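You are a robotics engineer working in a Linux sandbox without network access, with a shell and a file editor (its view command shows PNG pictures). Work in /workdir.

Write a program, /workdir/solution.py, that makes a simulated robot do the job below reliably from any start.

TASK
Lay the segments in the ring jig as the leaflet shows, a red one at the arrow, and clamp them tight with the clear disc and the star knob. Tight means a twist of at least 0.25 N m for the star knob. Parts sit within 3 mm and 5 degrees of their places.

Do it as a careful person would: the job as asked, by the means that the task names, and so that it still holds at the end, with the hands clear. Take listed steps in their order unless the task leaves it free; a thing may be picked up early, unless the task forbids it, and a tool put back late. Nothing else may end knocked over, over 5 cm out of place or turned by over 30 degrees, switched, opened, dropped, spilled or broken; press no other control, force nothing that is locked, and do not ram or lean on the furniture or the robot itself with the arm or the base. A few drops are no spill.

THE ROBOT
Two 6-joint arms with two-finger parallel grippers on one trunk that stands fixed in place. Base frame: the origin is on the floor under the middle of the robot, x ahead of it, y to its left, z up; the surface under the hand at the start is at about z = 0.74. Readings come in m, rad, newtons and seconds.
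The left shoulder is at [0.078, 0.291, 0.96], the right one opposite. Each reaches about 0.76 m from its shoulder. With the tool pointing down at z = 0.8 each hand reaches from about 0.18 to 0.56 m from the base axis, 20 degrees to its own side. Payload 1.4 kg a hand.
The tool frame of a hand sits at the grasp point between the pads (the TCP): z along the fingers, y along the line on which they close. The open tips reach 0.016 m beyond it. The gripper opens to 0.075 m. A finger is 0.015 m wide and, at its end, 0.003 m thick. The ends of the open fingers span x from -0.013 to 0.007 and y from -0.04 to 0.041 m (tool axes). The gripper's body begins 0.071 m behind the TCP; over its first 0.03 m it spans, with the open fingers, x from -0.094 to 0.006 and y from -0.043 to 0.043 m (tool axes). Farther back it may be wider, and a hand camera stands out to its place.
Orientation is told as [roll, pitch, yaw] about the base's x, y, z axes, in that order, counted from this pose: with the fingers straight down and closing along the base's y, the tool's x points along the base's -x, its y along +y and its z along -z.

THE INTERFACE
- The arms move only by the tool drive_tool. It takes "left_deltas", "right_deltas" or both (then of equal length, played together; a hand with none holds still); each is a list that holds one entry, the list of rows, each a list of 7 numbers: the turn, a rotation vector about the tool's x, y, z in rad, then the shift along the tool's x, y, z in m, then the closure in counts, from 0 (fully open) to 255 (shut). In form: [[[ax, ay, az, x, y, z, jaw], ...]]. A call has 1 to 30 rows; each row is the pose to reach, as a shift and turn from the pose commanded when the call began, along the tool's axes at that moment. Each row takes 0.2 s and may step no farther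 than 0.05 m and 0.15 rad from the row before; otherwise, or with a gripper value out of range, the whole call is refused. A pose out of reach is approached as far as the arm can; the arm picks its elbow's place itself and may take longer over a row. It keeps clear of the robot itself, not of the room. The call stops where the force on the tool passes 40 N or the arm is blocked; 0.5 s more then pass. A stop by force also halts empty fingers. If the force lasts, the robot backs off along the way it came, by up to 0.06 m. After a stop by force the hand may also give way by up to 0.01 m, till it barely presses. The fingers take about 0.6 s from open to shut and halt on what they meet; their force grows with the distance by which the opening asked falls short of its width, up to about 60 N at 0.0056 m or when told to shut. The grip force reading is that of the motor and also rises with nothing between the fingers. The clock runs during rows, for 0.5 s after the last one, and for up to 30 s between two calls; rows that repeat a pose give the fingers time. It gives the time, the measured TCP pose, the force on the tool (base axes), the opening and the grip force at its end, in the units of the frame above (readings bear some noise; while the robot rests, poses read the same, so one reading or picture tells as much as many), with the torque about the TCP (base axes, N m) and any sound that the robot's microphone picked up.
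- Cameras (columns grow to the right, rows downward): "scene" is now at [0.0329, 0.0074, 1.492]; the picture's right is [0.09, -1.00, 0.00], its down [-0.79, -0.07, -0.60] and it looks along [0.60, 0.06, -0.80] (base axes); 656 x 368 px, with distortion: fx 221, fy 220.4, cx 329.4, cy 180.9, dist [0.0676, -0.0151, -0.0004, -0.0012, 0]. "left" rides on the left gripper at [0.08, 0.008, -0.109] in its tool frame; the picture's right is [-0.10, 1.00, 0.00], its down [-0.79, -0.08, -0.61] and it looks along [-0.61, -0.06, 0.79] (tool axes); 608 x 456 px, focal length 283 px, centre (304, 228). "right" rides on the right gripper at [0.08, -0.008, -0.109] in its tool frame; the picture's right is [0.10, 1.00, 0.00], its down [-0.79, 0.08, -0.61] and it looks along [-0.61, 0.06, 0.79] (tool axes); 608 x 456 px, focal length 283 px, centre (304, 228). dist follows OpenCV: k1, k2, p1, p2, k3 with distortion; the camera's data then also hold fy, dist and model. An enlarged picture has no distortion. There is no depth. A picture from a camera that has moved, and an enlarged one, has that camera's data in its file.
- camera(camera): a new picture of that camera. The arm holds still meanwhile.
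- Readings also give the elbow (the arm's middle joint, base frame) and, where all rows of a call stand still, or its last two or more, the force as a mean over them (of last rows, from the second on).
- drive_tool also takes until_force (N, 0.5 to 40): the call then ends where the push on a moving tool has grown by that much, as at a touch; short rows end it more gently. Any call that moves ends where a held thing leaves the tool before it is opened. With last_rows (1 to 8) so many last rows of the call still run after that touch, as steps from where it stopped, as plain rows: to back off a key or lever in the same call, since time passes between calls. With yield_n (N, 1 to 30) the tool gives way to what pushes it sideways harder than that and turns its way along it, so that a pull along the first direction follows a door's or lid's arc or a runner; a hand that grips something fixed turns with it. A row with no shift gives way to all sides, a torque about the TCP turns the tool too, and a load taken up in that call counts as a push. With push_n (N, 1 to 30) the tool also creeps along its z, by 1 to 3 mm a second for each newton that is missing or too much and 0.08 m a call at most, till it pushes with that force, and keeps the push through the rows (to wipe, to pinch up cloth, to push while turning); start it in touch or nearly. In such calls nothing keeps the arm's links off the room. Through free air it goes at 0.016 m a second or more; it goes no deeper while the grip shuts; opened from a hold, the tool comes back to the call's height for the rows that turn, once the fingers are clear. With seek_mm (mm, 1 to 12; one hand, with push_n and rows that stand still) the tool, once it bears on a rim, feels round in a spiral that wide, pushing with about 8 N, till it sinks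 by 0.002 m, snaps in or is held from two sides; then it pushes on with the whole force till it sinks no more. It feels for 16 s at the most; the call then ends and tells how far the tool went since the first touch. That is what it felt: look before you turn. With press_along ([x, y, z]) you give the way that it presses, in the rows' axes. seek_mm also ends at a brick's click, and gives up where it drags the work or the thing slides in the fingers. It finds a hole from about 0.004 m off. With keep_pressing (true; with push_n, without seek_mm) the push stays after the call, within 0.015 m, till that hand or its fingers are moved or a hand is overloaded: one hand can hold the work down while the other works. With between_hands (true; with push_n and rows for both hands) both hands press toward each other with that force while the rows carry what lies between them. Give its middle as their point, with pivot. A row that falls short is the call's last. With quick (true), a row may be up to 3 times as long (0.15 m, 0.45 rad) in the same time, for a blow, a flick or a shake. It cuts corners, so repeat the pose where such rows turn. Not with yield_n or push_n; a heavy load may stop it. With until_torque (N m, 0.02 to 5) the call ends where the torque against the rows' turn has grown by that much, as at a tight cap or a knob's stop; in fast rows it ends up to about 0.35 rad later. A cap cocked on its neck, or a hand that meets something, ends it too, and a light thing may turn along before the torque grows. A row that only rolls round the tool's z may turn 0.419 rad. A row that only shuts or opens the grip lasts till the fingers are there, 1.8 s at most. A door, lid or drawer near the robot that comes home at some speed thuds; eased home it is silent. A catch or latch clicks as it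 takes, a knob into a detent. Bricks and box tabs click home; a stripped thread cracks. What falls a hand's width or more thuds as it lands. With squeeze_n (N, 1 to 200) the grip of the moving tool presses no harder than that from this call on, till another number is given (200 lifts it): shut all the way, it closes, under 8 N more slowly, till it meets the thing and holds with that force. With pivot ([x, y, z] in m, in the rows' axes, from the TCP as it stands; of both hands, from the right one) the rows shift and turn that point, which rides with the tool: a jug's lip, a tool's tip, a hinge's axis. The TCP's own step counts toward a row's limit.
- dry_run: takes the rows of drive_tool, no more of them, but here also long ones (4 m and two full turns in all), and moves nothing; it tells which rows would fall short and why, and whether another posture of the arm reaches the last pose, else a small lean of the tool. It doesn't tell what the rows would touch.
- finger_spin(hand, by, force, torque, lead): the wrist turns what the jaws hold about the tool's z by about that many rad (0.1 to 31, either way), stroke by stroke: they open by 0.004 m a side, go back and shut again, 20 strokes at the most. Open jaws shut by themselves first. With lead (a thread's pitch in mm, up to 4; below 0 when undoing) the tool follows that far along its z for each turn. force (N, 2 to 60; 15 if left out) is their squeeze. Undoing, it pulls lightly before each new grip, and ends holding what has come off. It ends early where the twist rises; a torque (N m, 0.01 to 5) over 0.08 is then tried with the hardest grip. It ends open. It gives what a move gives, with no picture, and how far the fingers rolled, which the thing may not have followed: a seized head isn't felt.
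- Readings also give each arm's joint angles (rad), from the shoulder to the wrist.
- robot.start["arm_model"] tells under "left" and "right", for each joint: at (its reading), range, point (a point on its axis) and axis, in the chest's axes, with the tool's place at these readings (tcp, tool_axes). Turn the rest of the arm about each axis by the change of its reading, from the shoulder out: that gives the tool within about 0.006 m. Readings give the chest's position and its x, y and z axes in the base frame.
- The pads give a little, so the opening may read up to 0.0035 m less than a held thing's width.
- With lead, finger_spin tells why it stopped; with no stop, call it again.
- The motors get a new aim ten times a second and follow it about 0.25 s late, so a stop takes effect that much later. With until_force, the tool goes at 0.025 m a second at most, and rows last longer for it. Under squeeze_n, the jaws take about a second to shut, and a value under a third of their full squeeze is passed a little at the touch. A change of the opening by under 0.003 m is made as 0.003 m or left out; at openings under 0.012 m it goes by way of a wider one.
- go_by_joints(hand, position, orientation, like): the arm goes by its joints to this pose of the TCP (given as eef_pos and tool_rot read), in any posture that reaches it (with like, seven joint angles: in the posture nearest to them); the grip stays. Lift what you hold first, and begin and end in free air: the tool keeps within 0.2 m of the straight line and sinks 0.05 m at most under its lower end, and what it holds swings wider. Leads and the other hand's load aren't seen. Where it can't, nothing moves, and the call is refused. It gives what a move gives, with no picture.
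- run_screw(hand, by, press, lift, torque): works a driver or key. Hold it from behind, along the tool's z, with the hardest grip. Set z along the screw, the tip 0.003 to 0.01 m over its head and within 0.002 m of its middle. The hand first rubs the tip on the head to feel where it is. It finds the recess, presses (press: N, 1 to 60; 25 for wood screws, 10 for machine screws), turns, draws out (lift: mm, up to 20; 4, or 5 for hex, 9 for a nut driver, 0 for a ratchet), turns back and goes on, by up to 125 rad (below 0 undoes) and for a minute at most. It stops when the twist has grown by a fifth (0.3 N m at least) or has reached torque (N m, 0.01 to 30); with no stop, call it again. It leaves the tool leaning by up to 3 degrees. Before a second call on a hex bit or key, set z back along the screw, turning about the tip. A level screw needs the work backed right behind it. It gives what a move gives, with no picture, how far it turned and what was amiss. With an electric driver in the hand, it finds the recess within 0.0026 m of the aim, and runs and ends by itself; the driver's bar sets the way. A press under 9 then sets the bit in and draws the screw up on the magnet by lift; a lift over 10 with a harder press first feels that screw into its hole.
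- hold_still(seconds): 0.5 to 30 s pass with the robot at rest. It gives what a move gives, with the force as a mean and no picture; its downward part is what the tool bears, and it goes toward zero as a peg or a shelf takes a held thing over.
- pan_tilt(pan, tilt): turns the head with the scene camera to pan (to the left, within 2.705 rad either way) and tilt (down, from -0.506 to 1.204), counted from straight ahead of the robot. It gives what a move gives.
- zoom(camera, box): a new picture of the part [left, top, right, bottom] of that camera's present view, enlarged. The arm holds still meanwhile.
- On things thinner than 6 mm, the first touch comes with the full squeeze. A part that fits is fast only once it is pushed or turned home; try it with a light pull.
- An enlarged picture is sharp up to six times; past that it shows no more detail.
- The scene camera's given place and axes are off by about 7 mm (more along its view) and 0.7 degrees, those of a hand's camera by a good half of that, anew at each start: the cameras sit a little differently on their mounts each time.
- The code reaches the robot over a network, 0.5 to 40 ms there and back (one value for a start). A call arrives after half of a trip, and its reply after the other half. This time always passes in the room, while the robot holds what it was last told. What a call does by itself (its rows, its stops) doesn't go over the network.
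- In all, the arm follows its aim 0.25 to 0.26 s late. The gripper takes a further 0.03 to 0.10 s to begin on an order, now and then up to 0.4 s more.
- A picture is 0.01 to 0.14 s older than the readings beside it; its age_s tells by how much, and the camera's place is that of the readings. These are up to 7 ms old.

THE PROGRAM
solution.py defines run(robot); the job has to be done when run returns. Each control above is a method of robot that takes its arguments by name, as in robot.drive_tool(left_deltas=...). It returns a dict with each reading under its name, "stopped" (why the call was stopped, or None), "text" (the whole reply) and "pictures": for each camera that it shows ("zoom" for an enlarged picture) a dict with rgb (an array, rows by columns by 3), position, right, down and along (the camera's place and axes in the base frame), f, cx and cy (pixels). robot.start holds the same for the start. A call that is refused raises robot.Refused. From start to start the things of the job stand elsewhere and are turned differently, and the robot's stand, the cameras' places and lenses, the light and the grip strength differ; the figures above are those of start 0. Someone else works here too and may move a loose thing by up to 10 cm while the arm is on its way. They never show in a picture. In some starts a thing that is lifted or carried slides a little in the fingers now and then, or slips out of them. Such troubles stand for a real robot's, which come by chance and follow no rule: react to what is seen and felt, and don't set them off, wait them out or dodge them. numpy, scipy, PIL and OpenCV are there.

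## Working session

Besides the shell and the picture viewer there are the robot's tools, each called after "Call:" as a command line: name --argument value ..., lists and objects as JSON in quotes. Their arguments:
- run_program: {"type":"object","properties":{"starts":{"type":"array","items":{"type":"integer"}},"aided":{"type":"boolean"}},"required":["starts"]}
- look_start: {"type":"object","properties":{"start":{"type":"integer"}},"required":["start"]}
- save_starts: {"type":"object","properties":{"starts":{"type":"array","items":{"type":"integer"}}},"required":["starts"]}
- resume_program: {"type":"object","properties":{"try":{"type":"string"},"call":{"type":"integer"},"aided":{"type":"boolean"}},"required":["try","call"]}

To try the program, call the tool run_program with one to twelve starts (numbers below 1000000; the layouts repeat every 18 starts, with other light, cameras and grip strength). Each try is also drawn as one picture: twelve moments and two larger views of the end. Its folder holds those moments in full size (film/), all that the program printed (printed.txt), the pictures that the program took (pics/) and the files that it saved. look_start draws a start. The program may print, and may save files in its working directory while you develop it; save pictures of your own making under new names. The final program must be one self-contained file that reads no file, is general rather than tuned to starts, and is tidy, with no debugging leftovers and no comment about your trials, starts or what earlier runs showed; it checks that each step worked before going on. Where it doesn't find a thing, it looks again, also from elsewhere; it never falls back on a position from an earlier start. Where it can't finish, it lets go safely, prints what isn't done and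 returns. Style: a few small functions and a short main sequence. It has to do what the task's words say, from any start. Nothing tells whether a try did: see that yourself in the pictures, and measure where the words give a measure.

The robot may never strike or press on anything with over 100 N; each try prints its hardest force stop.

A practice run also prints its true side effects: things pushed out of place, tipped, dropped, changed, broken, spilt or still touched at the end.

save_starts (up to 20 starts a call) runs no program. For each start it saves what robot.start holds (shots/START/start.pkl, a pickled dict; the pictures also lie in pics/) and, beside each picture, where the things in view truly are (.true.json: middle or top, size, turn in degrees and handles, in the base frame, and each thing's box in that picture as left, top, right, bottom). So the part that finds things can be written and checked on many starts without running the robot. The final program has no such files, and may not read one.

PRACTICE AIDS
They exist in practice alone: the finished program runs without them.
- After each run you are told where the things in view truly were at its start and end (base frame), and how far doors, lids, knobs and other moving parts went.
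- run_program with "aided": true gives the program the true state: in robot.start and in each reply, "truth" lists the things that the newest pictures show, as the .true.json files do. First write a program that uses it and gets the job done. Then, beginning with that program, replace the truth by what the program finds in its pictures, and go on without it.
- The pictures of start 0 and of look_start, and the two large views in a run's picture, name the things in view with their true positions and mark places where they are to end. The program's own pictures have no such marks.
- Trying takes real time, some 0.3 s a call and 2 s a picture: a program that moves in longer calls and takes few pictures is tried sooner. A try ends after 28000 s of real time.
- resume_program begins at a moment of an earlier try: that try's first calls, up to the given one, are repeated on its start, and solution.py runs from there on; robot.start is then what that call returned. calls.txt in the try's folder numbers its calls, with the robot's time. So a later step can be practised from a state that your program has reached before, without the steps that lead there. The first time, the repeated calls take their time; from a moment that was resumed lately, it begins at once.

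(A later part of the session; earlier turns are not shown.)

```bash
cd /workdir; cat src/f_table.py
```

```text
# ---------------------------------------------------------------- what lies on the table

# How the tone of a pocket differs from that of the jig's plate.
TONES = {'red': (-0.7, 0.76, 0.2), 'dark': (-0.85, 0.23, 0.15), 'pale': (0, 0.06, 0.19), 'empty': (-0.1, 0, 0)}


class Heights:
    """A map of how high things stand, in cells of a millimetre."""
    CORNER, CELLS = np.array([0.0, -1.0]), (1000, 1700)

    def __init__(self, grid=None):
        self.grid = np.full(self.CELLS, TABLE, np.float32) if grid is None else grid.copy()

    def cells(self, points):
        cells = np.clip(((points[..., :2] - self.CORNER) * 1000).round().astype(int), 0, np.array(self.CELLS) - 1)
        return cells[..., 0], cells[..., 1]

    def under(self, points):
        return self.grid[self.cells(points)]

    def gap(self, poses, points, margins=0):
        """For each pose, how far the lowest of these points stays above the map."""
        placed = apply(poses, points)
        return (placed[..., 2] - self.under(placed) - margins).min(-1)

    def clearance(self, tools, opening):
        """How far the gripper stays above the map, less a margin that grows away from the fingertips."""
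        return self.gap(tools, gripper_points(opening), 0.07 * (0.016 - GRIPPER[:, 2]))

    def add(self, corners, grow=0):
        """Raises the map to the upper side of the convex body with these corners."""
        rows, columns = self.cells(corners)
        window = tuple(slice(max(index.min() - grow, 0), index.max() + grow + 1) for index in (rows, columns))
        xy = np.dstack(np.mgrid[window]) / 1000 + self.CORNER
        planes = ConvexHull(corners).equations
        level = -(xy @ planes[:, :2].T + planes[:, 3]) / np.where(abs(planes[:, 2]) < 1e-6, 1e-6, planes[:, 2])
        top, bottom = level[..., planes[:, 2] > -1e-6].min(-1), level[..., planes[:, 2] <= -1e-6].max(-1)
        body = cv2.dilate(np.where(top >= bottom, top, 0).astype(np.float32), round_kernel(grow))
        known = self.grid[window]
        np.maximum(known, body[:known.shape[0], :known.shape[1]], out=known)


def round_kernel(radius):
    return cv2.getStructuringElement(cv2.MORPH_ELLIPSE, (2 * radius + 1,) * 2)


def prism(outline, top):
    return np.array([[x, y, z] for x, y in outline[:, :2] for z in (TABLE - 0.001, top)])


def blobs(mask, least):
    """The pixels of each patch that is large enough, the largest first."""
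    opened = cv2.morphologyEx(mask.astype(np.uint8), cv2.MORPH_OPEN, round_kernel(1))
    _, labels, stats, _ = cv2.connectedComponentsWithStats(opened)
    order = 1 + np.argsort(-stats[1:, cv2.CC_STAT_AREA])
    return [np.argwhere(labels == i)[:, ::-1] for i in order if stats[i, cv2.CC_STAT_AREA] >= least]


def leaflet_slope(hull):
    """From the leaflet's outline as cast on the table: the ends of its foot, and the way from there to its top."""
    sides = np.roll(hull, -1, 0) - hull
    foot = np.argmax(abs(sides[:, 1]) * (hull[:, 0] + sides[:, 0] / 2 < hull[:, 0].min() + 0.06))
    along = unit(sides[foot]) * np.sign(sides[foot, 1])
    back = np.cross(along, Z)
    ends = ((hull - hull[foot]) @ along)[(hull - hull[foot]) @ back < 0.1]
    return hull[foot] + np.outer([ends.min(), ends.max()], along), 0.2 * back + 0.3 * Z


def patches(tone):
    """Where the tone, told as its difference from the table's, is that of each kind of part."""
    bright, red, yellow = np.moveaxis(tone, -1, 0)
    black, brass = (bright < -0.42) & (red < 0.05) & ((red > -0.07) | (bright < -1)), (yellow > 0.4) & (red < yellow / 2)
    solid = binary_fill_holes(binary_closing(black | brass, round_kernel(3)))
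    return {('disc', 'knob'): binary_opening(solid, round_kernel(6)),
            ('knob',): solid & (cv2.dilate(brass.astype(np.uint8), round_kernel(16)) > 0),
            ('red',): red > 0.42,
            ('dark',): (red > 0.08) & (red <= 0.42) & (red > yellow + 0.03) & (bright < -0.25),
            ('pale',): (yellow > 0.05) & (red < yellow) & (red > -0.1) & (bright > -0.7)}


def shows_brass(view, knob):
    _, red, yellow = view.tone[view.outline(apply(knob, barrel(0.008, -0.0115, 0.0115))) > 0].T
    return ((yellow > 0.5) & (red < yellow / 2)).sum() > 0.05 * len(red)


def face_down(shape, pose):
    """That pose set exactly on a face, or None where it leans."""
    normals = shape.faces @ pose[:3, :3].T
    lowest = normals[normals[:, 2].argmin()]
    return frame(swing_onto(lowest, -Z) @ pose[:3, :3], pose[:3, 3]) if lowest[2] < -np.cos(rad(11)) else None


def orientations(downs, step):
    """All turns that have one of these directions pointing down, in steps of yaw."""
    return (about(Z, rad(np.arange(0, 360, step)))[:, None] @ swing_onto(downs, -Z)).reshape(-1, 3, 3)


def spread(count, widest):
    """Directions spread evenly round -z, up to that angle from it."""
    drop = 1 - (np.arange(count) + 0.5) / count * (1 - np.cos(widest))
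    return unit(np.c_[np.cos(2.4 * np.arange(count)), np.sin(2.4 * np.arange(count)), -drop / np.sqrt(1 - drop ** 2)])


LYING = {SEGMENT: orientations(SEGMENT.faces[1:5], 15), KNOB: orientations(KNOB.faces[:3], 15), DISC: np.eye(3)[None]}
LEANING = {SEGMENT: orientations(spread(20, rad(90)), 20), DISC: swing_onto(spread(24, rad(35)), -Z),
           KNOB: (swing_onto(spread(80, rad(180)), -Z)[:, None] @ about(Z, rad([0, 30]))).reshape(-1, 3, 3)}
COCKED = nudge(np.r_[np.zeros((1, 6)), np.c_[ring(0.22, 0, 6), ring(0, 0.0035, 6)]])  # level, or up on a wall


def identify(view, shape, middle):
    """The pose of a part of that shape whose middle is about there, and how well it fits."""
    strays = ring(0.005, 0, 4) if shape is SEGMENT else np.r_[ring(0.008, 0, 6), ring(0.016, 0, 12)]
    middles = np.r_[[middle], middle + strays][:, None]
    pose, score = best_fit(view, shape, frame(LYING[shape], middles), 7, RESTING)
    if score < 0.68:
        other, other_score = best_fit(view, shape, frame(LEANING[shape], middles[:7]), 7, FREE if shape is DISC else LEVEL)
        if other_score > score + 0.05:
            return other, other_score
    return pose, score


def seat(view, shape, pose, heights):
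    """Slides a part along the line of sight till it rests on the map."""
    ray = (pose[:3, 3] - view.pose[:3, 3]) / (view.pose[2, 3] - pose[2, 3])
    poses = shifted(pose, np.outer(np.arange(-0.05, 0.04, 0.0005), ray))
    feet = np.r_[shape.points, shape.corners]
    if face_down(shape, pose) is not None:
        feet = (pose[2, :3] * (shape.corners @ pose[2, :3]).min())[None]
    return poses[(heights.gap(poses, feet) < 0.0003).argmax()]


def tilt_gain(view, pocket, level_score):
    """How much better the segment in a pocket fits as cocked on one of the walls than as lying level."""
    poses, scores = fit(view, SEGMENT_TOP, pocket @ COCKED, [5, 4, 3, 2], np.array([0.1, 0.1, 0.1, 0.002, 0.002, 0.001]))
    return scores.max() - scores[poses[:, 2, 2] > np.cos(rad(7))].max(initial=level_score)


class Part:
    """A segment, the disc or the knob. While a hand holds it, its pose is given in the tool's frame."""

    def __init__(self, kind, pose):
        self.kind, self.shape, self.pose = kind, SHAPES[kind], pose

    def turn_up(self, up):
        """A segment is alike on both sides: this counts the side that faces up as its top."""
        if self.shape is SEGMENT and self.pose[:3, 2] @ up < 0:
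            self.pose = self.pose @ frame(DOWN)

    @property
    def corners(self):
        return apply(self.pose, self.shape.corners)

    def is_still(self, view):
        """Whether this view shows the part where it was."""
        poses, scores = fit(view, self.shape, self.pose, [3, 2, 2], RESTING)
        return scores[0] > 0.5 and abs(poses[0] - self.pose)[:3, 3].max() < 0.003 and abs(poses[0] - self.pose).max() < 0.1


class Table:
    """The work as the scene camera shows it. The jig, as first seen, fixes the frame for everything."""

    def __init__(self, robot, pan):
        self.robot, self.fix, self.jig = robot, np.eye(4), np.eye(4)
        self.loose, self.filled, self.topmost, self.tight = [], [], None, False
        robot.pan_tilt(pan=pan, tilt=1.0)
        self.picture = robot.camera(camera='scene')['pictures']['scene']
        seen, _ = self.find_jig(self.look(np.array([0.46, -0.1, TABLE]), 1.4), FREE)
        self.jig = frame(about(Z, yaw_of(seen)), [*seen[:2, 3], TABLE])
        self.fix = self.jig @ inv(seen)

    def look(self, point, span):
        whole = View(self.picture, self.fix @ camera_pose(self.picture))
        picture = self.robot.zoom(camera='scene', box=whole.box(point, span))['pictures']['zoom']
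        return View(picture, self.fix @ camera_pose(picture))

    @property
    def pockets(self):
        return self.jig @ POCKETS

    @property
    def progress(self):
        return len(self.filled) + (1 + (self.topmost.kind == 'knob') + self.tight if self.topmost else 0)

    @property
    def due(self):
        """The kind of part that the leaflet asks for next."""
        missing = [colour for pocket, colour in enumerate(PATTERN) if pocket not in self.filled]
        return 'knob' if self.topmost else min(missing, key=LAYING_ORDER.index, default='disc')

    def heights(self, without=None):
        """The map of the fixtures and the loose parts."""
        heights = Heights(self.fixed.grid)
        for part in self.loose:
            if part is not without:
                heights.add(part.corners, 2)
            if part.shape is DISC:
                heights.add(apply(part.pose, PLATE))
        return heights

    def laid_jig(self, view, jig):
        """The shape of the laid segments' tops and of as much of the jig as they leave in sight."""
        covered = np.zeros_like(view.hidden)
        for corners in apply(jig @ POCKETS[self.filled], SEGMENT.corners * [1.15, 1.15, 1]):
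            covered |= view.outline(corners, 2)
        in_sight = sample(covered, view.pixels(apply(jig, JIG.points))) == 0
        tops = [each for top in apply(POCKETS[self.filled], SEGMENT.corners[:4]) for each in loop(top, Z, 4, 0.15)]
        return Shape(tops, bright=[[part[in_sight] for part in JIG.parts]])

    def find_jig(self, wide, leeway):
        """Finds the green base round a plate, then fits the jig close up and turns it to its arrow."""
        places = np.r_[combinations(np.arange(0.3, 0.66, 0.004), np.arange(-0.6, 0.4, 0.004), [TABLE + 0.01])].T
        green = (wide.tone[..., 1] < np.median(wide.tone[..., 1]) - 0.2).astype(np.float32)
        votes = sum(weight * sample(green, wide.pixels(places[:, None] + ring(radius, 0, 24))).mean(1)
                    for radius, weight in ((0.104, 1), (0.116, 1), (0.08, -2), (0.05, -2)))
        guess = frame(pos=places[votes.argmax()] - 0.01 * Z)
        view = self.look(guess[:3, 3] + RIM * Z, 0.38)
        span = np.arange(-2, 3) * 0.005
        guesses = around(guess, span, span, yaw_of(self.jig) + rad([-10, 0, 10]))
        jig, score = best_fit(view, self.laid_jig(view, self.jig) if self.filled else JIG, guesses, 7, leeway)
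        if score < 0.25:
            raise Trouble('the jig is not to be seen')
        turns = jig @ frame(about(Z, rad(30) * np.arange(12)))
        arrow = np.array([[x, y, RIM] for x in (0.092, 0.096) for y in (-0.002, 0.002)])
        return turns[sample(view.tone[..., 1], view.pixels(apply(turns, arrow))).mean(1).argmax()], view

    def work_area(self, view):
        """Where each pixel meets the table, and which of them lie within reach.
        Sets the view's tones off from the table's."""
        places = view.ground(np.dstack(np.mgrid[:view.rgb.shape[0], :view.rgb.shape[1]][::-1]), TABLE)
        area = (abs(places[..., 0] - 0.45) < 0.27) & (abs(places[..., 1] - self.jig[1, 3]) < 0.56) & (view.hidden == 0)
        tones = view.tone[area]
        view.tone -= np.median(tones[tones[:, 2] > np.median(tones[:, 2]) - 0.04], 0)
        stand = (places[..., 0] < 0.23) & (view.tone[..., 0] < -0.3) & (view.tone[..., 1] < 0.05)
        return places, area & ~stand

    def survey(self):
        """Looks afresh at the jig, at what is laid and at what lies loose."""
        wide = self.look(np.array([0.46, self.jig[1, 3], TABLE]), 1.25)
        jig, close = self.find_jig(wide, RESTING)
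        self.jig = frame(about(Z, yaw_of(jig)), [*jig[:2, 3], TABLE])
        self.find_topmost(close)
        if not self.topmost:
            self.find_laid(close)
        self.map_fixtures(wide)
        self.loose = [part for part in self.loose if part.is_still(wide)]
        self.find_loose(wide, self.look)

    def find_topmost(self, view):
        """The disc or the knob, whichever sits uppermost on the stud."""
        found = []
        for kind, seated in SEATED.items():
            middles = np.outer(seated + np.arange(0, 0.03, 0.004), Z)
            guesses = self.jig @ frame(about(Z, rad([0, 15, 30, 45])), middles[:, None])
            found.append((*best_fit(view, SHAPES[kind], guesses, 4, ON_STUD), kind))
        pose, score, kind = max(found, key=lambda each: each[1])
        dev('topmost', None, f'{[(k, round(float(s), 2), ((p - self.jig)[:3, 3] * 1e3).round(1)) for p, s, k in found]}', *([view, (SHAPES[kind], pose)] if len(self.filled) == 12 else []))  # DEV
        self.topmost = Part(kind, pose) if score > 0.45 else None

    def find_laid(self, view):
        """Which pockets hold a segment of their colour that sits well down in them."""
        poses, scores = fit(view, SEGMENT_TOP, self.pockets, [5, 4, 3, 2], IN_POCKET)
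        plate = np.median(sample(view.tone, view.pixels(apply(self.jig, ring(0.088, FLOOR, 36)))), 0)
        tones = np.median(sample(view.tone, view.pixels(apply(self.pockets, SEGMENT_TOP.points * [0.6, 0.6, 1]))), 1) - plate
        kinds = [min(TONES, key=lambda kind: norm((tone - TONES[kind]) * [0.15, 1, 1])) for tone in tones]
        offsets = norm((poses - self.pockets)[:, :3, 3], axis=1)
        dev('laid', None, f'{"".join(k[0] for k in kinds)} {scores.round(2)} {(offsets * 1e3).round(1)}', view, (SEGMENT_TOP, poses))  # DEV
        trust = 0.1 * np.isin(range(12), self.filled)
        self.filled = [i for i, pocket in enumerate(self.pockets) if kinds[i] == PATTERN[i] and offsets[i] < 0.0025
                       and scores[i] > 0.55 - trust[i] and tilt_gain(view, pocket, scores[i]) < 0.09 + trust[i]]

    def map_fixtures(self, view):
        """Maps the leaflet, the boards, the robot's stand, the wall and the jig with what is laid in it.
        coloured lists what shows the parts' tones without being a loose part."""
        self.fixed, self.coloured = Heights(), [apply(self.jig, ring(0.012, RIM, 8) + 0.094 * X)]
        places, area = self.work_area(view)
        clear = view.outline(apply(self.jig, ring(0.105, FLOOR, 24)), 2) == 0
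        bright, red, yellow = np.moveaxis(view.tone, -1, 0)
        for paper in blobs(clear & (bright > -0.2) & (yellow < -0.05) & (abs(places[..., 0] - 0.74) < 0.12), 2000)[:1]:
            foot, slope = leaflet_slope(view.ground(cv2.convexHull(paper.astype(np.int32))[:, 0], TABLE))
            self.fixed.add(np.r_[foot, foot + slope, foot + slope * [1, 1, 0]], 2)
            self.coloured.append(np.r_[foot + 0.1 * slope, foot + slope])
            clear &= view.outline(np.r_[foot, foot + slope], 2) == 0
        slate = (yellow < -0.07) & (red < -0.055) & (red > -0.25) & (abs(bright + 0.2) < 0.4)
        for board in blobs(area & clear & slate, 2000):
            box = cv2.minAreaRect(view.ground(board, TABLE + BOARD)[:, :2].astype(np.float32))
            self.fixed.add(prism(cv2.boxPoints(box), TABLE + BOARD), 2)
        for half_width, top in ((1, TABLE + 0.03), (0.12, 0.9)):
            self.fixed.add(prism(combinations((0, STAND), (-half_width, half_width)).T, top))
        self.fixed.add(prism(combinations((0, 1), (self.jig[1, 3] + WALL, 1)).T, 2.0))
        self.fixed.add(prism(apply(self.jig, ring(0.1415, 0, 4, rad(45))), TABLE + BASE), 1)
        for radius, top in ((0.093, FLOOR), (0.087, RIM), (0.008, STUD_TOP)):
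            self.fixed.add(prism(apply(self.jig, ring(radius, 0, 24)), TABLE + top))
        for corners in apply(self.pockets[self.filled], SEGMENT.corners):
            self.fixed.add(corners)
            if self.due not in SEATED:
                self.coloured.append(corners)
        if self.topmost:
            self.fixed.add(self.topmost.corners)
            self.fixed.add(apply(self.jig, PLATE + SEATED['disc'] * Z))
            top = self.topmost.corners[:, 2].max() - TABLE
            self.coloured.append(apply(self.jig, barrel(0.021, SEATED['disc'] - 0.005, top)))

    def find_loose(self, wide, look):
        """Looks closely at all patches in the parts' tones that nothing known accounts for."""
        close, rest = None, self.work_area(wide)[1]
        for corners in self.coloured + [part.corners for part in self.loose]:
            rest &= wide.outline(corners, 2) == 0
        for kinds, mask in patches(wide.tone).items():
            untried = mask & (self.due not in SEATED or self.due in kinds)
            while (depth := cv2.distanceTransform((untried & rest).astype(np.uint8), cv2.DIST_L2, 5)).max() > 3.5:
                pixel = np.array(np.unravel_index(depth.argmax(), depth.shape)[::-1])
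                patch = np.argwhere(depth > 1)[:, ::-1]
                for _ in range(3):
                    pixel = patch[norm(patch - pixel, axis=1) < 13].mean(0)
                middle = wide.ground(pixel, TABLE + 0.02)
                if close is None or sample(close.hidden, close.pixels(middle + ring(0.04, 0, 8))).any():
                    close = look(middle, 0.42)
                found = [(*identify(close, SHAPES[kind], middle), kind) for kind in kinds]
                pose, score, kind = max(found, key=lambda each: each[1])
                untried &= wide.outline(middle + ring(0.016, 0, 8)) == 0
                getattr(self, 'dev', []).append((kind, score, pose, close))  # DEV
                covered = mask[wide.outline(apply(pose, 0.8 * SHAPES[kind].corners)) > 0]
                fits = score > 0.4 and shows_brass(close, pose) if kind == 'knob' else score > 0.45
                if fits and covered.sum() > 0.55 * len(covered):
                    poses, _ = fit(close, SHAPES[kind], seat(close, SHAPES[kind], pose, self.fixed), [3, 2], RESTING)
                    self.loose.append(Part(kind, poses[0]))
                    rest &= wide.outline(self.loose[-1].corners, 2) == 0
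```

```bash
cd /workdir; cat src/h_plan.py src/j_main.py
```

```text
# ---------------------------------------------------------------- choosing grasps and places

HOVER = 0.06
BENT = 0.55  # an elbow that is straighter than this holds the hand poorly
BETWEEN_ARMS = np.array([0.34, 0])
NEVER = 100.0  # the cost of what can't be done
GRASP = [('pose', float, (4, 4)), ('entry', float, (4, 4)), ('width', float), ('opening', float), ('cost', float)]
Move = collections.namedtuple('Move', 'cost arm part grasp')


def grasp_table(poses, width, costs, ways):
    """A record for each tool pose, in the part's frame, and each way to come at it: with some room beside the pads,
    and straight or with a tilt that the part follows as they shut."""
    records = []
    for room, tilt in ways:
        entries = poses @ frame(pos=0.008 * Z) @ frame(about(X, tilt)) @ frame(pos=-0.008 * Z)
        extra = 150 * (0.009 - room) + 5 * abs(tilt)
        records += [(pose, entry, width, width + 2 * room, cost + extra) for pose, entry, cost in zip(poses, entries, costs)]
    return np.array(records, GRASP)


def segment_grasps(closing, width, outward, face, least, extra, tilts=()):
    """Grasps along one axis of a segment, in which the pads cover at least that share of the face."""
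    sign, angle, shift, depth = combinations((1, -1), rad(np.arange(0, 360, 7.5)),
                                             (-0.007, -0.0035, 0, 0.0035), (-0.005, -0.001, 0.002, 0.005))
    y, z = np.outer(sign, closing), about(closing, angle) @ np.roll(closing, 1)
    poses = frame(np.stack([np.cross(y, z), y, z], -1), outward * Y) @ frame(pos=np.c_[-shift, 0 * shift, depth - 0.016])
    patch = apply(inv(poses), np.unique(combinations(*[np.linspace(-1, 1, 12)] * 3).T * face, axis=0) + outward * Y)
    share = ((patch[..., 2] < 0.016) & (patch[..., 0] < 0.007) & (patch[..., 0] > patch[..., 2] - 0.02)).mean(1)
    costs = extra - 0.6 * np.log(share + 0.01) + 30 * abs(shift + 0.002)
    ways = [(0.0035, 0)] + list(itertools.product((0.006, 0.009), (0, *tilts)))
    return grasp_table(poses[share > least], width, costs[share > least], ways)


def round_grasps(step, widest, depth, lean_cost):
    """Grasps across the hub or the knob, up to some degrees off its axis, with the fingertips that far past its middle.
    Those from which the hand's camera would see it edge on cost more."""
    yaw, lean = combinations(rad(np.arange(0, 360, step)), rad(np.arange(-widest, widest + 1, 7.5)))
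    poses = frame(about(Z, yaw) @ about(Y, lean) @ DOWN, np.outer(0.004 * np.sin(1.3 * abs(lean)) + 0.004 - depth, Z))
    costs = np.minimum(lean_cost * abs(lean), 3) + 4 * (abs(np.cos(lean - rad(24))) < 0.35)
    return grasp_table(poses @ frame(pos=-0.012 * Z), 0.041, costs, [(0.005, 0), (0.009, 0)])


GRASPS = {DISC: round_grasps(15, 30, 0.0005, 1), KNOB: round_grasps(30, 150, 0.003, 10),
          SEGMENT: np.r_[segment_grasps(Y, 0.030, 0.0, (0.011, 0, 0.01), 0.2, 0),
                         segment_grasps(Z, 0.020, 0.001, (0.014, 0.014, 0), 0.11, 0, (-0.42, -0.25, 0.25, 0.42)),
                         segment_grasps(X, 0.038, 0.013, (0, 0.002, 0.01), 0.35, 1.2),
                         segment_grasps(X, 0.037, 0.006, (0, 0.002, 0.01), 0.35, 4)]}
# How far from flat a part may be let go.
TIPPING = {SEGMENT: rad([0, 12, 24, 32, 40]), KNOB: rad([0, 15, 30, 45, 60, 70, 90]), DISC: [0]}


def strain(arm, tools, rise=HOVER):
    """A cost for leaning, for stretching and for nearing the arm's limits, at these poses and above them."""
    above = backed(tools, rise)
    leeway = np.minimum(arm.leeway(tools), arm.leeway(above))
    lean, stretch = np.arccos(np.clip(-tools[..., 2, 2], -1, 1)), np.maximum(BENT - arm.angles_for(above)[..., 2], 0)
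    return np.where((leeway > 0) & (lean < rad(60)), 1.5 * lean ** 2 + 10 * stretch + np.exp(-abs(leeway) / 0.12), NEVER)


def crowding(gaps, weight=1000):
    """A cost for a gripper that passes things by less than its margins."""
    return np.where(gaps > -0.003, weight * np.maximum(0.002 - gaps, 0), NEVER)


def graspable(arm, part, heights):
    """The grasps by which this arm can take the part, with what they cost there."""
    grasps = GRASPS[part.shape].copy()
    grasps['cost'] += strain(arm, part.pose @ grasps['entry'])
    grasps = grasps[grasps['cost'] < NEVER]
    gaps = [heights.clearance(backed(part.pose @ grasps['entry'], back), grasps['opening']) for back in (0, 0.012, 0.03)]
    shut = heights.clearance(part.pose @ grasps['entry'], grasps['width'] + 0.002)
    grasps['cost'] += crowding(np.min(gaps, 0)) + 3 * (shut < -0.003)
    return grasps[grasps['cost'] < NEVER]


def seats(kind):
    """The poses, in the jig's frame, in which a part of that kind may end."""
    if kind in SEATED:
        return frame(about(Z, rad(np.arange(0, 360, 10))), SEATED[kind] * Z)
    return POCKETS[np.array(PATTERN) == kind]


def seat_costs(arm, table, kind, heights, holds):
    """For each tool pose on the part and each seat: the cost of lowering the part into it."""
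    poses = table.jig @ seats(kind)
    tools = poses @ holds[:, None]
    if kind in SEATED:
        return np.where(holds[:, None, 2, 2] < -0.8, strain(arm, tools), NEVER)
    costs = strain(arm, tools, 0.04) + 2 * (1 - abs(holds[:, None, 2, 2]))
    costs[abs(holds[:, 1, 1]) < 0.95] = NEVER
    costs[:, heights.gap(poses, SEGMENT_TOP.points * 0.8) < 0.005] = NEVER
    able = costs < NEVER
    costs[able] += crowding(np.minimum(*(heights.clearance(tools[able], opening) for opening in (0.030, 0.038))), 300)
    return costs


def rest_places(arms, table, kind):
    """Free places and turns for a part to lie flat, each with the cost of bringing it to its seat from there."""
    heights, spots = table.heights(), combinations(np.arange(0.29, 0.56, 0.015), np.arange(-0.45, 0.3, 0.015), [0]).T
    patch = np.concatenate([ring(radius, 0, 60) for radius in np.arange(0, 0.085 if kind == 'disc' else 0.05, 0.008)])
    levels = heights.under(spots[:, None] + patch)
    spots[:, 2] = levels[:, 0]
    spots = spots[(np.ptp(levels, axis=1) < 0.001) & (levels[:, 0] < TABLE + BOARD + 0.001)]
    spots = spots[np.argsort(norm(spots[:, :2] - BETWEEN_ARMS, axis=1))[:90:9]]
    places = frame(about(Z, rad(np.arange(0, 360, 15))), spots[:, None])
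    grasps = GRASPS[SHAPES[kind]]
    grasps, costs = grasps[grasps['opening'] > grasps['width'] + 0.017], np.full(places.shape[:2], 10.0)
    for arm in arms:
        laying = grasps['cost'] + seat_costs(arm, table, kind, heights, grasps['pose']).min(1)
        best = np.argsort(laying)[:60]
        tools = shifted(places, 0.01 * Z)[:, :, None] @ grasps['pose'][best]
        totals = strain(arm, tools) + laying[best]
        tools = np.take_along_axis(tools, totals.argmin(-1)[..., None, None, None], 2)[:, :, 0]
        costs = np.minimum(costs, totals.min(-1) + crowding(heights.clearance(tools, 0.048)))
    costs = np.max([np.roll(costs, step, 1) for step in (-1, 0, 1)], 0)
    costs += 2 * norm(spots[:, None, :2] - BETWEEN_ARMS, axis=-1)
    return places.reshape(-1, 4, 4), costs.ravel()


def plan_release(arm, shape, grasps, rests, heights):
    """The best of these grasps for setting a part down, flat or so that it tips flat: cost, grasp and tool pose."""
    flips = (0, np.pi) if shape is SEGMENT else [0]
    index, flip, tip = combinations(np.argsort(grasps['cost'])[:500], flips, TIPPING[shape])
    grasps = grasps[index.astype(int)]
    tools = frame(about(Y, flip)) @ grasps['pose']
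    tools = frame(turn(unit(np.cross(tools[:, :3, 2], -Z)) * tip[:, None])) @ tools
    tools = shifted(tools, np.outer(-apply(tools @ inv(grasps['pose']), shape.corners)[..., 2].min(1), Z))
    lean = np.arccos(np.clip(-tools[:, 2, 2], -1, 1))
    gaps = list(map(Heights().clearance, shifted(tools, TABLE * Z), grasps['width'] + 0.01))
    drop = np.maximum(0.002 - np.array(gaps), 0)
    costs = grasps['cost'] + 2 * tip + lean ** 2 + 400 * drop + NEVER * (lean > rad(60))
    best = np.argsort(costs)[:100]
    tools = rests[0][:, None] @ shifted(tools, np.outer(drop, Z))[best]
    costs = costs[best] + rests[1][:, None] + strain(arm, tools)
    for place, way in zip(*np.unravel_index(np.argsort(costs, None)[:3000], costs.shape)):
        grasp, tool = grasps[best[way]], tools[place, way]
        way_out = np.array([tool, backed(tool, 0.03)])
        if costs[place, way] < NEVER and heights.clearance(way_out, grasp['width'] + 0.01).min() > 0.001:
            return costs[place, way], grasp, tool
    return NEVER, None, None


def plan_move(arms, table, parts, whim):
    """The best way to lay one of these parts at once, or else to set one down so that it can be laid from there.
    whim varies the choice and sets it against setting down."""
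    picks, moves = [], []
    for part in parts:
        part.turn_up(Z)
        heights = table.heights(without=part)
        picks += [(arm, part, grasps, heights) for arm in arms if len(grasps := graspable(arm, part, heights))]
    for arm, part, grasps, heights in picks:
        grasps['cost'] += whim * abs(grasps['pose'][:, :3, :3].reshape(-1, 9) @ np.random.randn(9))
        if part.kind == table.due:
            totals = grasps['cost'] + seat_costs(arm, table, part.kind, heights, grasps['pose']).min(1)
            moves.append(Move(totals.min(), arm, part, grasps[totals.argmin()]))
    if min([move.cost for move in moves], default=NEVER) > 2.5:
        rests = {kind: rest_places(arms, table, kind) for kind in {part.kind for part in parts}}
        for arm, part, grasps, heights in picks:
            cost, grasp, _ = plan_release(arm, part.shape, grasps, rests[part.kind], heights)
            moves.append(Move(cost + 1 + 5 * whim, arm, part, grasp))
    return min((move for move in moves if move.cost < NEVER), key=lambda move: move.cost, default=None)


def in_the_way(arms, table, part):
    """The other parts that lie near the hand in the best grasp of this one."""
    grasps = np.concatenate([graspable(arm, part, table.fixed) for arm in arms])
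    hand = apply(part.pose @ grasps['entry'][np.argsort(grasps['cost'])[:1]], gripper_points(0.05))
    return [other for other in table.loose if other is not part and (norm(hand - other.pose[:3, 3], axis=-1) < 0.04).any()]


def choose_move(arms, table, whim):
    """First what lies astray on the jig, then a part that is due, or else one that is in its way."""
    astray = [part for part in table.loose if norm((part.pose - table.jig)[:2, 3]) < (0.16 if part.shape is DISC else 0.09)]
    due = [part for part in table.loose if part.kind == table.due]
    move = plan_move(arms, table, astray, whim) or plan_move(arms, table, due, whim) \
        or plan_move(arms, table, [other for part in due for other in in_the_way(arms, table, part)], whim)
    if not move:
        raise Trouble(f'no {table.due} part can be taken')
    return move


# ---------------------------------------------------------------- the job

PATIENCE = 12  # how many steps in a row may bring no progress


def get_ready(robot, arms, pan):
    """Finds the work with the head turned to pan, and lets both arms learn where their hands are."""
    table = Table(robot, pan)
    table.survey()
    for arm in arms:
        calibrate(arm, table)
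    return table


def undone(table):
    """What is still to be done, in words; nothing when the job is finished."""
    if not table:
        return 'the jig was not found'
    if not table.topmost:
        return f'{12 - len(table.filled)} segments, the disc and the knob are not in place'
    if table.topmost.kind == 'disc':
        return 'the knob is not on the stud'
    if not table.tight:
        return 'the knob is not tight'
    if table.topmost.pose[2, 3] > TABLE + SEATED['knob'] + 0.003:
        return 'the knob has jammed above its seat'


def clear_hands(arms, table):
    """Sets down what is still held and parks the arms."""
    for arm in arms:
        with contextlib.suppress(Trouble, arm.robot.Refused):
            if arm.held:
                set_down(arms, arm, table)
        with contextlib.suppress(Trouble, arm.robot.Refused):
            withdraw([arm])


def run(robot):
    arms, table = [Arm(robot, side) for side in ('left', 'right')], None
    arms, table = dev_resume(robot, arms)  # DEV
    reached = stalls = 0
    while stalls < PATIENCE:
        try:
            withdraw(arms)
            table = table or get_ready(robot, arms, -0.15 + 0.25 * np.sin(stalls))
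            dev_state(arms, table)  # DEV
            table.survey()
            dev('survey', None, f'filled {table.filled} loose {"".join(s.kind[0] if s.shape is SEGMENT else s.kind[0].upper() for s in table.loose)}')  # DEV
            if table.progress > reached:
                reached, stalls = table.progress, 0
            if table.tight:
                break
            if table.topmost and table.topmost.kind == 'knob':
                screw_down(arms, table)
            else:
                move_part(arms, table, 0.3 * max(stalls - 1, 0))
        except (Trouble, robot.Refused) as trouble:
            print('Trying again:', trouble)
            dev('TROUBLE', None, str(trouble))  # DEV
        stalls += 1
    clear_hands(arms, table)
    print(f'Not done: {undone(table)}.' if undone(table) else 'Done: the ring is laid and clamped.')
```

```bash
cd /workdir; cat src/i_act.py; cat offline.py
```

```text
# ---------------------------------------------------------------- taking and laying parts

SEARCH, WIDER_SEARCH = np.arange(-2, 3) * 0.005, np.arange(-5, 6) * 0.005
ON_PADS = np.array([0.005, 1, 0.005, 0.1, 0.0003, 0.1])
SLIGHTLY = np.array([0.1, 0.1, 0.1, 0.02, 0.02, 0.02])
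BEVEL = 0.00075  # a held segment lies this much nearer to the camera's side than its edges tell
LEAD_IN = 0.0075  # the knob rests this far above its seat before its thread takes
TIGHT = 0.45  # the twist at which the knob is left, N m
# Poses of the knob that look alike from afar: turned a little, or upside down.
LOOK_ALIKES = np.concatenate([frame(about(Z, rad([0, 20, -20]))) @ side for side in (np.eye(4), frame(DOWN, 0.008 * Z))])


def angle_between(pose, other):
    return norm(rotvec(pose[:3, :3].T @ other[:3, :3]))


def withdraw(arms):
    for arm in arms:
        if abs(arm.aim - REST[arm.side]).max() > 0.001:
            arm.go([arm.angles_for(backed(arm.pose, 0.02)), arm.lifted(arm.angles, 0.92)])
            arm.park()


def search(arms, table):
    """Looks over the table with the hands' cameras till a part that is due turns up."""
    for arm, aside in ((arms[0], 0.25 * Y), (arms[1], -0.25 * Y), (arms[1], -0.1 * X)):
        for pose in viewpoints(arm, table, table.jig[:3, 3] + aside, (0.38, 0.44), 2):
            if all(part.kind != table.due for part in table.loose):
                arm.travel(pose, table.heights())
                view = arm.masked(arm.look())
                table.find_loose(view, arm.look)
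                dev('search', arm, ''.join(p.kind[0] for p in table.loose), view, *[(p.shape, p.pose) for p in table.loose])  # DEV
        withdraw([arm])


def close_on(arm, part, grasp):
    """Lowers the fingers round a part, shuts them and lifts it."""
    tool, arm.opening = part.pose @ grasp['entry'], grasp['opening']
    arm.settle(backed(tool, 0.025), 0.001 + (grasp['opening'] - grasp['width']) / 16)
    arm.line(tool, 0.01, free=False)
    if (arm.pose - tool)[2, 3] < 0.006:
        arm.grip(0)
    dev('grip', arm, f'width {arm.width:.4f} miss {((arm.pose - tool)[:3, 3] * 1e3).round(1)}')  # DEV
    if abs(arm.width - grasp['width']) > 0.005:
        let_go(arm, max(grasp['opening'], min(arm.width + 0.008, OPEN)))
        raise Trouble('the fingers did not close on the part')
    arm.held = Part(part.kind, inv(grasp['pose']))
    arm.line(backed(tool, 0.04))


def let_go(arm, opening):
    arm.held = None
    arm.grip(opening)
    arm.line(backed(arm.pose, 0.04))


def take(arms, table, whim):
    """Chooses a part, finds it again from close above it and picks it up. Gives the arm that holds it."""
    for _ in range(3):
        _, arm, part, grasp = choose_move(arms, table, whim)
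        dev('move', arm, f'{part.kind} at {part.pose[:3, 3].round(3)} c{_:.1f} w{grasp["width"] * 1e3:.0f}/{grasp["opening"] * 1e3:.0f} tilt{np.degrees(angle_between(grasp["pose"], grasp["entry"])):.0f}')  # DEV
        withdraw([other for other in arms if other is not arm])
        arm.opening = OPEN
        arm.travel(backed(part.pose @ grasp['entry'], HOVER), table.heights())
        view = arm.masked(arm.look(part.pose[:3, 3], 0.2))
        span = WIDER_SEARCH if whim else SEARCH
        guesses = around(part.pose, span, span)[:, None] @ (LOOK_ALIKES if part.shape is KNOB else np.eye(4))
        seen, score = best_fit(view, part.shape, guesses, 8, FREE if part.shape is SEGMENT else SLIGHTLY)
        dev('take', arm, f'{score:.2f} off {((seen - part.pose)[:3, 3] * 1e3).round(1)} {np.degrees(angle_between(seen, part.pose)):.1f}deg', view, (part.shape, seen))  # DEV
        if score < 0.42:
            table.loose.remove(part)
            raise Trouble('the part is not where it was')
        as_planned = angle_between(seen, part.pose) < rad(12) and abs(seen[2, 3] - part.pose[2, 3]) < 0.008
        part.pose = seen if face_down(part.shape, seen) is None else face_down(part.shape, seen)
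        if as_planned and arm.leeway(part.pose @ grasp['entry']) > -0.05:
            table.loose.remove(part)
            close_on(arm, part, grasp)
            return arm
    raise Trouble('it is not clear how the part lies')


def find_held(arm, view):
    """Finds where the held part sits between the fingers, and tells whether it did.
    Faces that lie on the pads can only slide on them."""
    pose, leeway = arm.held.pose, FREE
    if arm.width < 0.033:
        closing = pose[:3, abs(pose[1, :3]).argmax()]
        pose = frame(swing_onto(closing * np.sign(closing[1]), Y) @ pose[:3, :3], pose[:3, 3])
    if arm.width < 0.033 or arm.held.shape is not SEGMENT:
        spin = 0.3 * abs(pose[:3, 2]) * (arm.held.shape is KNOB)
        pose, leeway = shifted(pose, -pose[1, 3] * Y), ON_PADS + np.r_[spin, 0, 0, 0]
    x, z, slew = combinations(0.8 * SEARCH, 0.8 * SEARCH, 45 * SEARCH)
    guesses = frame(about(Y, slew) @ pose[:3, :3], pose[:3, 3] + np.c_[x, 0 * x, z])
    seen, score = best_fit(view.seen_from(arm.mount), arm.held.shape, guesses, 8, leeway)
    dev('hold', arm, f'{score:.2f} moved {((seen - arm.held.pose)[:3, 3] * 1e3).round(1)} {np.degrees(angle_between(seen, arm.held.pose)):.1f}deg', view, (arm.held.shape, arm.pose @ seen))  # DEV
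    if score > 0.4:
        arm.held.pose = shifted(seen, BEVEL * X) if arm.held.shape is SEGMENT else seen
    return score > 0.4


def sight_jig(arm, table, view, jig):
    """Where the jig is for this hand in this posture."""
    shape = table.laid_jig(arm.masked(view), jig)
    if arm.held:
        view.hide(apply(arm.pose, arm.held.corners))
    seen, score = best_fit(view, shape, around(jig, SEARCH[1:4], SEARCH[1:4]), 8, SLIGHTLY)
    dev('jig', arm, f'{score:.2f} off {((seen - jig)[:3, 3] * 1e3).round(1)} {np.degrees(angle_between(seen, jig)):.1f}deg', view, (shape, seen))  # DEV
    if score < 0.3:
        raise Trouble('the jig is not where it was')
    return seen


def insert(arm, table, seat, entry):
    """Brings the held part over its seat by sight and lowers it, and tells whether it went in.
    entry is how far above the seat it begins to go in."""
    def tool_at(height):
        return jig @ shifted(seat, height * Z) @ inv(arm.held.pose)

    def miss():
        return (inv(jig) @ arm.pose @ arm.held.pose - seat)[:3, 3]

    def look(free):
        nonlocal jig
        view = arm.look(arm.pose[:3, 3], 0.2)
        found = not free or find_held(arm, view)
        jig = sight_jig(arm, table, view, jig)
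        return found

    def lower(height):
        arm.line(tool_at(height - 0.002), 0.005, free=False)
        dev('down', arm, f'{(miss() * 1e3).round(1)}')  # DEV
        look(free=False)
        dev('seen', arm, f'{(miss() * 1e3).round(1)}')  # DEV
        return miss()[2] < height + 0.004

    jig = table.jig
    arm.travel(tool_at(entry + 0.024), table.heights())
    for _ in range(5):
        if not look(free=True) or strain(arm, tool_at(0), 0) >= NEVER:
            break
        arm.settle(tool_at(entry + 0.005), 0.001)
        look(free=True)
        dev('above', arm, f'{(miss() * 1e3).round(1)}')  # DEV
        if norm(miss()[:2]) > 0.0012:
            arm.settle(tool_at(entry + 0.005), 0.001)
        if (entry < 0.015 or lower(entry - 0.007)) and lower(0):
            return True
        arm.line(tool_at(entry + 0.02))
    return False


def lay(arm, table):
    """Lays the held part in a seat that this grasp allows, and tells whether it did."""
    part = arm.held
    costs = seat_costs(arm, table, part.kind, table.heights(), inv(part.pose)[None])[0]
    seat = seats(part.kind)[costs.argmin()]
    dev('place', arm, f'{costs.argmin()} {costs.min():.2f}')  # DEV
    if part.shape is SEGMENT:
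        seat, entry = seat @ frame(pos=0.0005 * Y), 0.02 if part.kind == LAYING_ORDER[-1] else RIM - FLOOR
    else:
        seat, entry = (seat, STUD_TOP - FLOOR - 0.02) if part.shape is DISC else (shifted(seat, LEAD_IN * Z), 0.005)
    went_in = costs.min() < NEVER and insert(arm, table, seat, entry)
    if went_in:
        let_go(arm, 0.038 if part.shape is SEGMENT else 0.056)
    return went_in


def set_down(arms, arm, table):
    """Puts the held part on a free place, turned so that it can be laid from there."""
    part, heights = arm.held, table.heights()
    grasps = grasp_table([inv(part.pose)], arm.width + 0.001, [0], [(0.005, 0)])
    _, grasp, tool = plan_release(arm, part.shape, grasps, rest_places(arms, table, part.kind), heights)
    if tool is None:
        raise Trouble('there is no place to put the part')
    arm.travel(backed(tool, 0.03), heights)
    arm.line(shifted(tool, -0.0015 * Z), 0.008, free=False)
    let_go(arm, grasp['opening'])


def move_part(arms, table, whim):
    """Takes a part, unless a hand holds one already, and lays it in its seat or else sets it down."""
    if not any(arm.held for arm in arms):
        search(arms, table)
    arm = next((arm for arm in arms if arm.held), None) or take(arms, table, whim)
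    found = find_held(arm, arm.look(arm.pose[:3, 3], 0.2))
    arm.held.turn_up(-Z)
    if not (found and arm.held.kind == table.due and lay(arm, table)):
        set_down(arms, arm, table)


# ---------------------------------------------------------------- the knob

def longest_stroke(arms, table):
    """The arm that can turn the knob farthest in one go, and its tool poses on the way, in the jig's frame."""
    strokes = []
    for arm, lean in itertools.product(arms, rad([0, -10, 10, -20, 20])):
        turns = about(Z, -rad(np.arange(0, 720, 10))) @ about(Y, lean) @ DOWN
        tools = frame(turns, SEATED['knob'] * Z) @ frame(pos=-0.013 * Z)
        able = np.r_[False, strain(arm, table.jig @ tools, 0.02) < NEVER, False]
        strokes += [(min(end - first, 18) - 10 * abs(lean), arm, tools[first:end])
                    for first, end in np.nonzero(np.diff(able))[0].reshape(-1, 2)]
    if not strokes:
        raise Trouble('the knob is out of reach')
    return max(strokes, key=lambda stroke: stroke[0])[1:]


def screw_down(arms, table):
    """Turns the knob stroke by stroke till its twist, less the joints' friction, shows it tight."""
    arm, stroke = longest_stroke(arms, table)
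    arm.opening, twists = 0.058, []
    arm.travel(backed(table.jig @ stroke[0], 0.03), table.heights())
    view = arm.look(arm.pose[:3, 3], 0.2)
    view.hide(apply(table.jig, barrel(0.024, 0.04, 0.09)))
    tools = sight_jig(arm, table, view, table.jig) @ stroke
    arm.settle(tools[0], 0.001)
    while len(twists) < 360:
        arm.grip(0)
        if not 0.035 < arm.width < 0.046:
            break
        for angles in arm.angles_for(shifted(tools[1:], -0.0015 * Z)):
            arm.go([angles], free=False)
            twists.append(arm.twist)
            if arm.twist > TIGHT + min(np.median(twists), 0.2):
                dev('tight', arm, f'{len(twists)} {twists[-8:]} {np.median(twists)}')  # DEV
                table.tight = True
                return let_go(arm, 0.058)
        dev('stroke', arm, f'{arm.width} {twists[-len(tools) + 1:]}')  # DEV
        arm.grip(0.058)
        arm.go(arm.angles_for(tools[::-1]))
    let_go(arm, 0.058)
    raise Trouble('the knob does not come tight')
from lib import *
import pickle
wrap=lambda a:(a+np.pi)%(2*np.pi)-np.pi
class FakeRobot:
    def __init__(s,d): s.d=d; s.whole=View(d['whole'],camera_pose(d['whole'])); s.n=0
    def pan_tilt(s,**k): pass
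    def camera(s,**k): return {'pictures':{'scene':s.d['whole']}}
    def zoom(s,camera,box):
        s.n+=1
        p=s.whole.ground(np.reshape(box,(2,2)).mean(0),TABLE+.02)
        if (box[2]-box[0])/s.whole.f>.8: return {'pictures':{'zoom':s.d['wide']}}
        def off(t):
            v=View(t,camera_pose(t)); return (abs(v.pixels(p)-[328,184])-[328,184]).max()
        return {'pictures':{'zoom':min(s.d['tiles'],key=off)}}
def draw(v,poses,shape=SEGMENT,k=2,im=None,col=(0,255,0)):
    if im is None: im=cv2.resize(v.rgb[...,::-1],None,fx=k,fy=k,interpolation=cv2.INTER_CUBIC)
    for p in np.reshape(poses,(-1,4,4)):
        _,_,_,_,seen=find_edges(v,shape,p[None],2.5)
        for u in v.pixels(apply(p,shape.points))[seen[0]>0]: cv2.circle(im,tuple((((u+.5)*k-.5)*8).astype(int).tolist()),8,col,-1,cv2.LINE_AA,3)
    return im
def crop(v,pose,shape=SEGMENT,r=45,k=2,text=''):
    im=draw(v,pose,shape,k); u=v.pixels(pose[:3,3])*k
    c=cv2.getRectSubPix(im,(2*r*k,2*r*k),tuple(u.tolist())); cv2.putText(c,text,(3,14),0,.5,(255,0,255),1); return c
import json,glob
class Replay:
    """serves the scene zooms of a run by nearest view"""
    def __init__(s,run):
        s.run=run; s.all=[]
        for f in sorted(glob.glob(f'runs/{run}/pics/*.json')):
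            if 'true' in f: continue
            p=json.load(open(f))
            if p['position'][2]>1.3: p['n']=int(f.split('/')[-1].split('_')[0]); p['file']=f.replace('json','png'); p['kind']=f[-9:-5]; s.all.append(p)
        s.whole=[p for p in s.all if p['kind']!='zoom'][-1]; s.since=0
    def load(s,p): return dict(p,rgb=cv2.imread(p['file'])[...,::-1].copy())
    def pan_tilt(s,**k): pass
    def camera(s,**k): return {'pictures':{'scene':s.load(s.whole)}}
    def zoom(s,camera,box):
        w=View(s.load(s.whole),camera_pose(s.whole)); p=w.ground(np.reshape(box,(2,2)).mean(0),TABLE+.02); f=w.f*656/(box[2]-box[0])
        def off(t):
            l=(p-t['position'])@camera_pose(t)[:3,:3]
            return norm(l[:2]/l[2]*t['f']+[t['cx']-328,t['cy']-184])+1000*abs(np.log(t['f']/f))+(0 if s.since<=t['n']<s.since+12 else 300)
        return {'pictures':{'zoom':s.load(min((t for t in s.all if t['kind']=='zoom'),key=off))}}
```

```bash
cd /workdir; cat src/c_view.py; cat runs/054_start133/printed.txt | tail -40; cat t83.py
```

```text
# ---------------------------------------------------------------- pictures and edge fitting

CHANNELS = np.array([[1 / 3, 1 / 3, 1 / 3], [1, -1, 0], [0, 1, -1]])
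BURNT_OUT = 255  # no edge shows where the light is stronger than this
FREE = np.array([1, 1, 1, 0.1, 0.1, 0.1])  # how far a fit may stray: three turns, three shifts
LEVEL = np.array([1, 1, 1, 0.1, 0.1, 0.0001])
RESTING = np.array([0.0005, 0.0005, 1, 0.1, 0.1, 0.0001])
IN_POCKET = np.array([0.005, 0.005, 0.1, 0.003, 0.003, 0.0003])
ON_STUD = np.array([0.0005, 0.0005, 1, 0.0002, 0.0002, 0.1])


def camera_pose(picture):
    axes = np.c_[picture['right'], picture['down'], picture['along']]
    return frame(Rotation.from_matrix(axes).as_matrix(), picture['position'])


def sample(image, pixels):
    grid = pixels.reshape(-1, 2).astype(np.float32)
    padded = np.resize(grid, (len(grid) // 512 + 1, 512, 2))
    values = cv2.remap(image, padded, None, cv2.INTER_LINEAR, borderMode=cv2.BORDER_REPLICATE)
    return values.reshape((-1,) + image.shape[2:])[:len(grid)].reshape(pixels.shape[:-1] + image.shape[2:])


class View:
    """A picture with the pose of its camera. light holds brightness, redness and yellowness, tone their logarithms."""

    def __init__(self, picture, pose):
        self.rgb, self.f, self.pose = picture['rgb'], picture['f'], pose
        self.middle = np.array([picture['cx'], picture['cy']]) - 0.5
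        smooth = cv2.GaussianBlur(self.rgb.astype(np.float32), (0, 0), 0.8) + 12
        self.light, self.tone = cv2.transform(smooth, CHANNELS), cv2.transform(np.log(smooth), CHANNELS)
        self.hidden = np.ones(self.rgb.shape[:2], np.uint8)
        self.hidden[3:-3, 3:-3] = 0

    def seen_from(self, pose):
        """The same picture, with its camera's pose given in another frame."""
        view = copy.copy(self)
        view.pose = pose
        return view

    def pixels(self, points):
        local = (points - self.pose[:3, 3]) @ self.pose[:3, :3]
        return local[..., :2] / np.maximum(local[..., 2:], 1e-3) * self.f + self.middle

    def ground(self, pixels, height):
        """Where the rays through these pixels meet the level plane at that height."""
        flat = (np.asarray(pixels, float) - self.middle) / self.f
        rays = flat @ self.pose[:3, :2].T + self.pose[:3, 2]
        return self.pose[:3, 3] + rays * (height - self.pose[2, 3]) / rays[..., 2:]

    def box(self, point, span):
        """The part of the picture that is span metres wide round a point, kept inside the picture."""
        size = np.array(self.rgb.shape[1::-1])
        half = size / 2 * min(self.f * span / ((point - self.pose[:3, 3]) @ self.pose[:3, 2]) / size[0], 1)
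        middle = np.clip(self.pixels(point), half, size - half)
        return np.r_[middle - half, middle + half].round().astype(int).tolist()

    def outline(self, points, grow=0):
        """The mask of the convex hull of these points."""
        mask = np.zeros_like(self.hidden)
        hull = cv2.convexHull(np.clip(self.pixels(points.reshape(-1, 3)) * 8, -1e5, 1e5).astype(np.int32))
        cv2.fillConvexPoly(mask, hull, 1, shift=3)
        return cv2.dilate(mask, np.ones((2 * grow + 1,) * 2, np.uint8))

    def hide(self, points):
        self.hidden |= self.outline(points, 2)


def find_edges(view, shape, poses, reach):
    """For each pose and sample point: the way across the edge, the offset to the nearest strong edge in the
    picture, that edge's strength, and how many pixels of the point's own edge are in sight."""
    points = apply(poses, shape.points)
    spin = np.swapaxes(poses[:, :3, :3], 1, 2)
    pixels = view.pixels(points)
    stretch = view.pixels(points + shape.along @ spin) - pixels
    across = unit(np.stack([-stretch[..., 1], stretch[..., 0]], -1))
    steps = np.linspace(-reach, reach, 2 * max(4, int(reach)) + 1)
    lines = pixels[:, :, None] + steps[:, None] * across[:, :, None]
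    inside, outside = (sample(view.light, lines + way * across[:, :, None]) for way in (-0.7, 0.7))
    change = (inside - outside) / inside[..., :1].mean(2, keepdims=True)
    contrast = np.where(shape.bright[:, None], np.maximum(change[..., 0], 0), np.sqrt(change ** 2 @ np.float32([1, 3, 3])))
    peaks = (contrast[..., 1:-1] >= contrast[..., :-2]) & (contrast[..., 1:-1] > contrast[..., 2:])
    merit = peaks * np.sqrt(contrast[..., 1:-1]) * np.exp(-(steps[1:-1] / reach) ** 2)
    best = merit.argmax(-1)
    before, peak, after = (np.take_along_axis(contrast, best[..., None] + i, -1)[..., 0] for i in range(3))
    between = np.clip(0.5 * (before - after) / np.minimum(before - 2 * peak + after, -1e-6), -0.5, 0.5)
    to_camera = unit(view.pose[:3, 3] - points)
    facing = np.maximum((shape.face_a @ spin * to_camera).sum(-1), (shape.face_b @ spin * to_camera).sum(-1))
    visible = (sample(view.hidden, pixels) == 0) & (inside[..., 0].min(2) < BURNT_OUT)
    seen = np.clip(facing / 0.15, 0, 1) * visible * norm(stretch, axis=-1)
    strength = (merit.max(-1) > 0) * peak / (peak + 0.05)
    return points, across, steps[best + 1] + between * (steps[1] - steps[0]), strength, seen


def fit(view, shape, guesses, reaches, leeway=FREE):
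    """Pulls each guess onto the picture's edges. Gives the poses and the share of their edges that were found."""
    guesses = guesses.reshape(-1, 4, 4)
    poses = guesses.copy()
    for reach in reaches:
        points, across, offset, strength, seen = find_edges(view, shape, poses, reach)
        local = (points - view.pose[:3, 3]) @ view.pose[:3, :3]
        depth = np.maximum(local[..., 2:], 1e-3)
        slope = np.concatenate([across, -(across * local[..., :2]).sum(-1, keepdims=True) / depth], -1)
        slope = slope * view.f / depth @ view.pose[:3, :3].T
        rows = np.concatenate([np.cross(points - poses[:, None, :3, 3], slope), slope], -1)
        strayed = np.c_[rotvec(poses[:, :3, :3] @ np.swapaxes(guesses[:, :3, :3], 1, 2)), (poses - guesses)[:, :3, 3]]
        step, scatter, trust = np.zeros((len(poses), 6)), reach / 4, strength ** 2 * np.minimum(seen / 5, 1)
        for _ in range(3):
            miss = offset - (rows @ step[..., None])[..., 0]
            weighted = np.swapaxes(rows, 1, 2) * (trust / (scatter ** 2 + miss ** 2))[:, None]
            step = np.linalg.solve(weighted @ rows + np.diag(leeway ** -2.0),
                                   weighted @ offset[..., None] - (strayed / leeway ** 2)[..., None])[..., 0]
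        poses = frame(turn(step[:, :3]) @ poses[:, :3, :3], poses[:, :3, 3] + step[:, 3:])
    _, _, offset, strength, seen = find_edges(view, shape, poses, 2.5)
    least = norm(shape.along, axis=1).sum() / 8 * view.f / norm(poses[:, :3, 3] - view.pose[:3, 3], axis=1)
    return poses, (seen * strength * np.exp(-(offset / 1.2) ** 2)).sum(1) / np.maximum(seen.sum(1), least)


def best_fit(view, shape, guesses, reach, leeway=FREE):
    """A rough fit from every guess, then a fine one from the most promising."""
    batches = np.array_split(guesses.reshape(-1, 4, 4), guesses.size // 1600 + 1)
    rough = [fit(view, shape, batch, [reach, reach, reach * 0.7, reach * 0.5], leeway) for batch in batches]
    poses, scores = map(np.concatenate, zip(*rough))
    poses, scores = fit(view, shape, poses[np.argsort(-scores)[:5 + len(poses) // 20]], [4, 3, 2.5, 2], leeway)
    return poses[scores.argmax()], scores.max()


def around(pose, xs, ys, yaws=(0,)):
    """That pose shifted and turned on the table by all these amounts."""
    x, y, yaw = combinations(xs, ys, yaws)
    return frame(about(Z, yaw) @ pose[:3, :3], pose[:3, 3] + np.c_[x, y, 0 * x])
Trying again: the part is not where it was
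Trying again: the fingers did not close on the part
Trying again: the part is not where it was
Trying again: the part is not where it was
Trying again: the part is not where it was
Trying again: the part is not where it was
Trying again: the part is not where it was
Trying again: the part is not where it was
Trying again: the part is not where it was
Not done: 4 segments, the disc and the knob are not in place.
import glob, json, sys
for f in sorted(glob.glob(f'runs/{sys.argv[1]}/pics/*.json')):
    if 'true' in f: continue
    p=json.load(open(f)); n=f.split('/')[-1][:-5]
    if int(n.split('_')[0])>=int(sys.argv[2]): print(n.replace('_zoom',''), 'S' if p['position'][2]>1.3 else 'H', int(p['f']), end=' | ')
```

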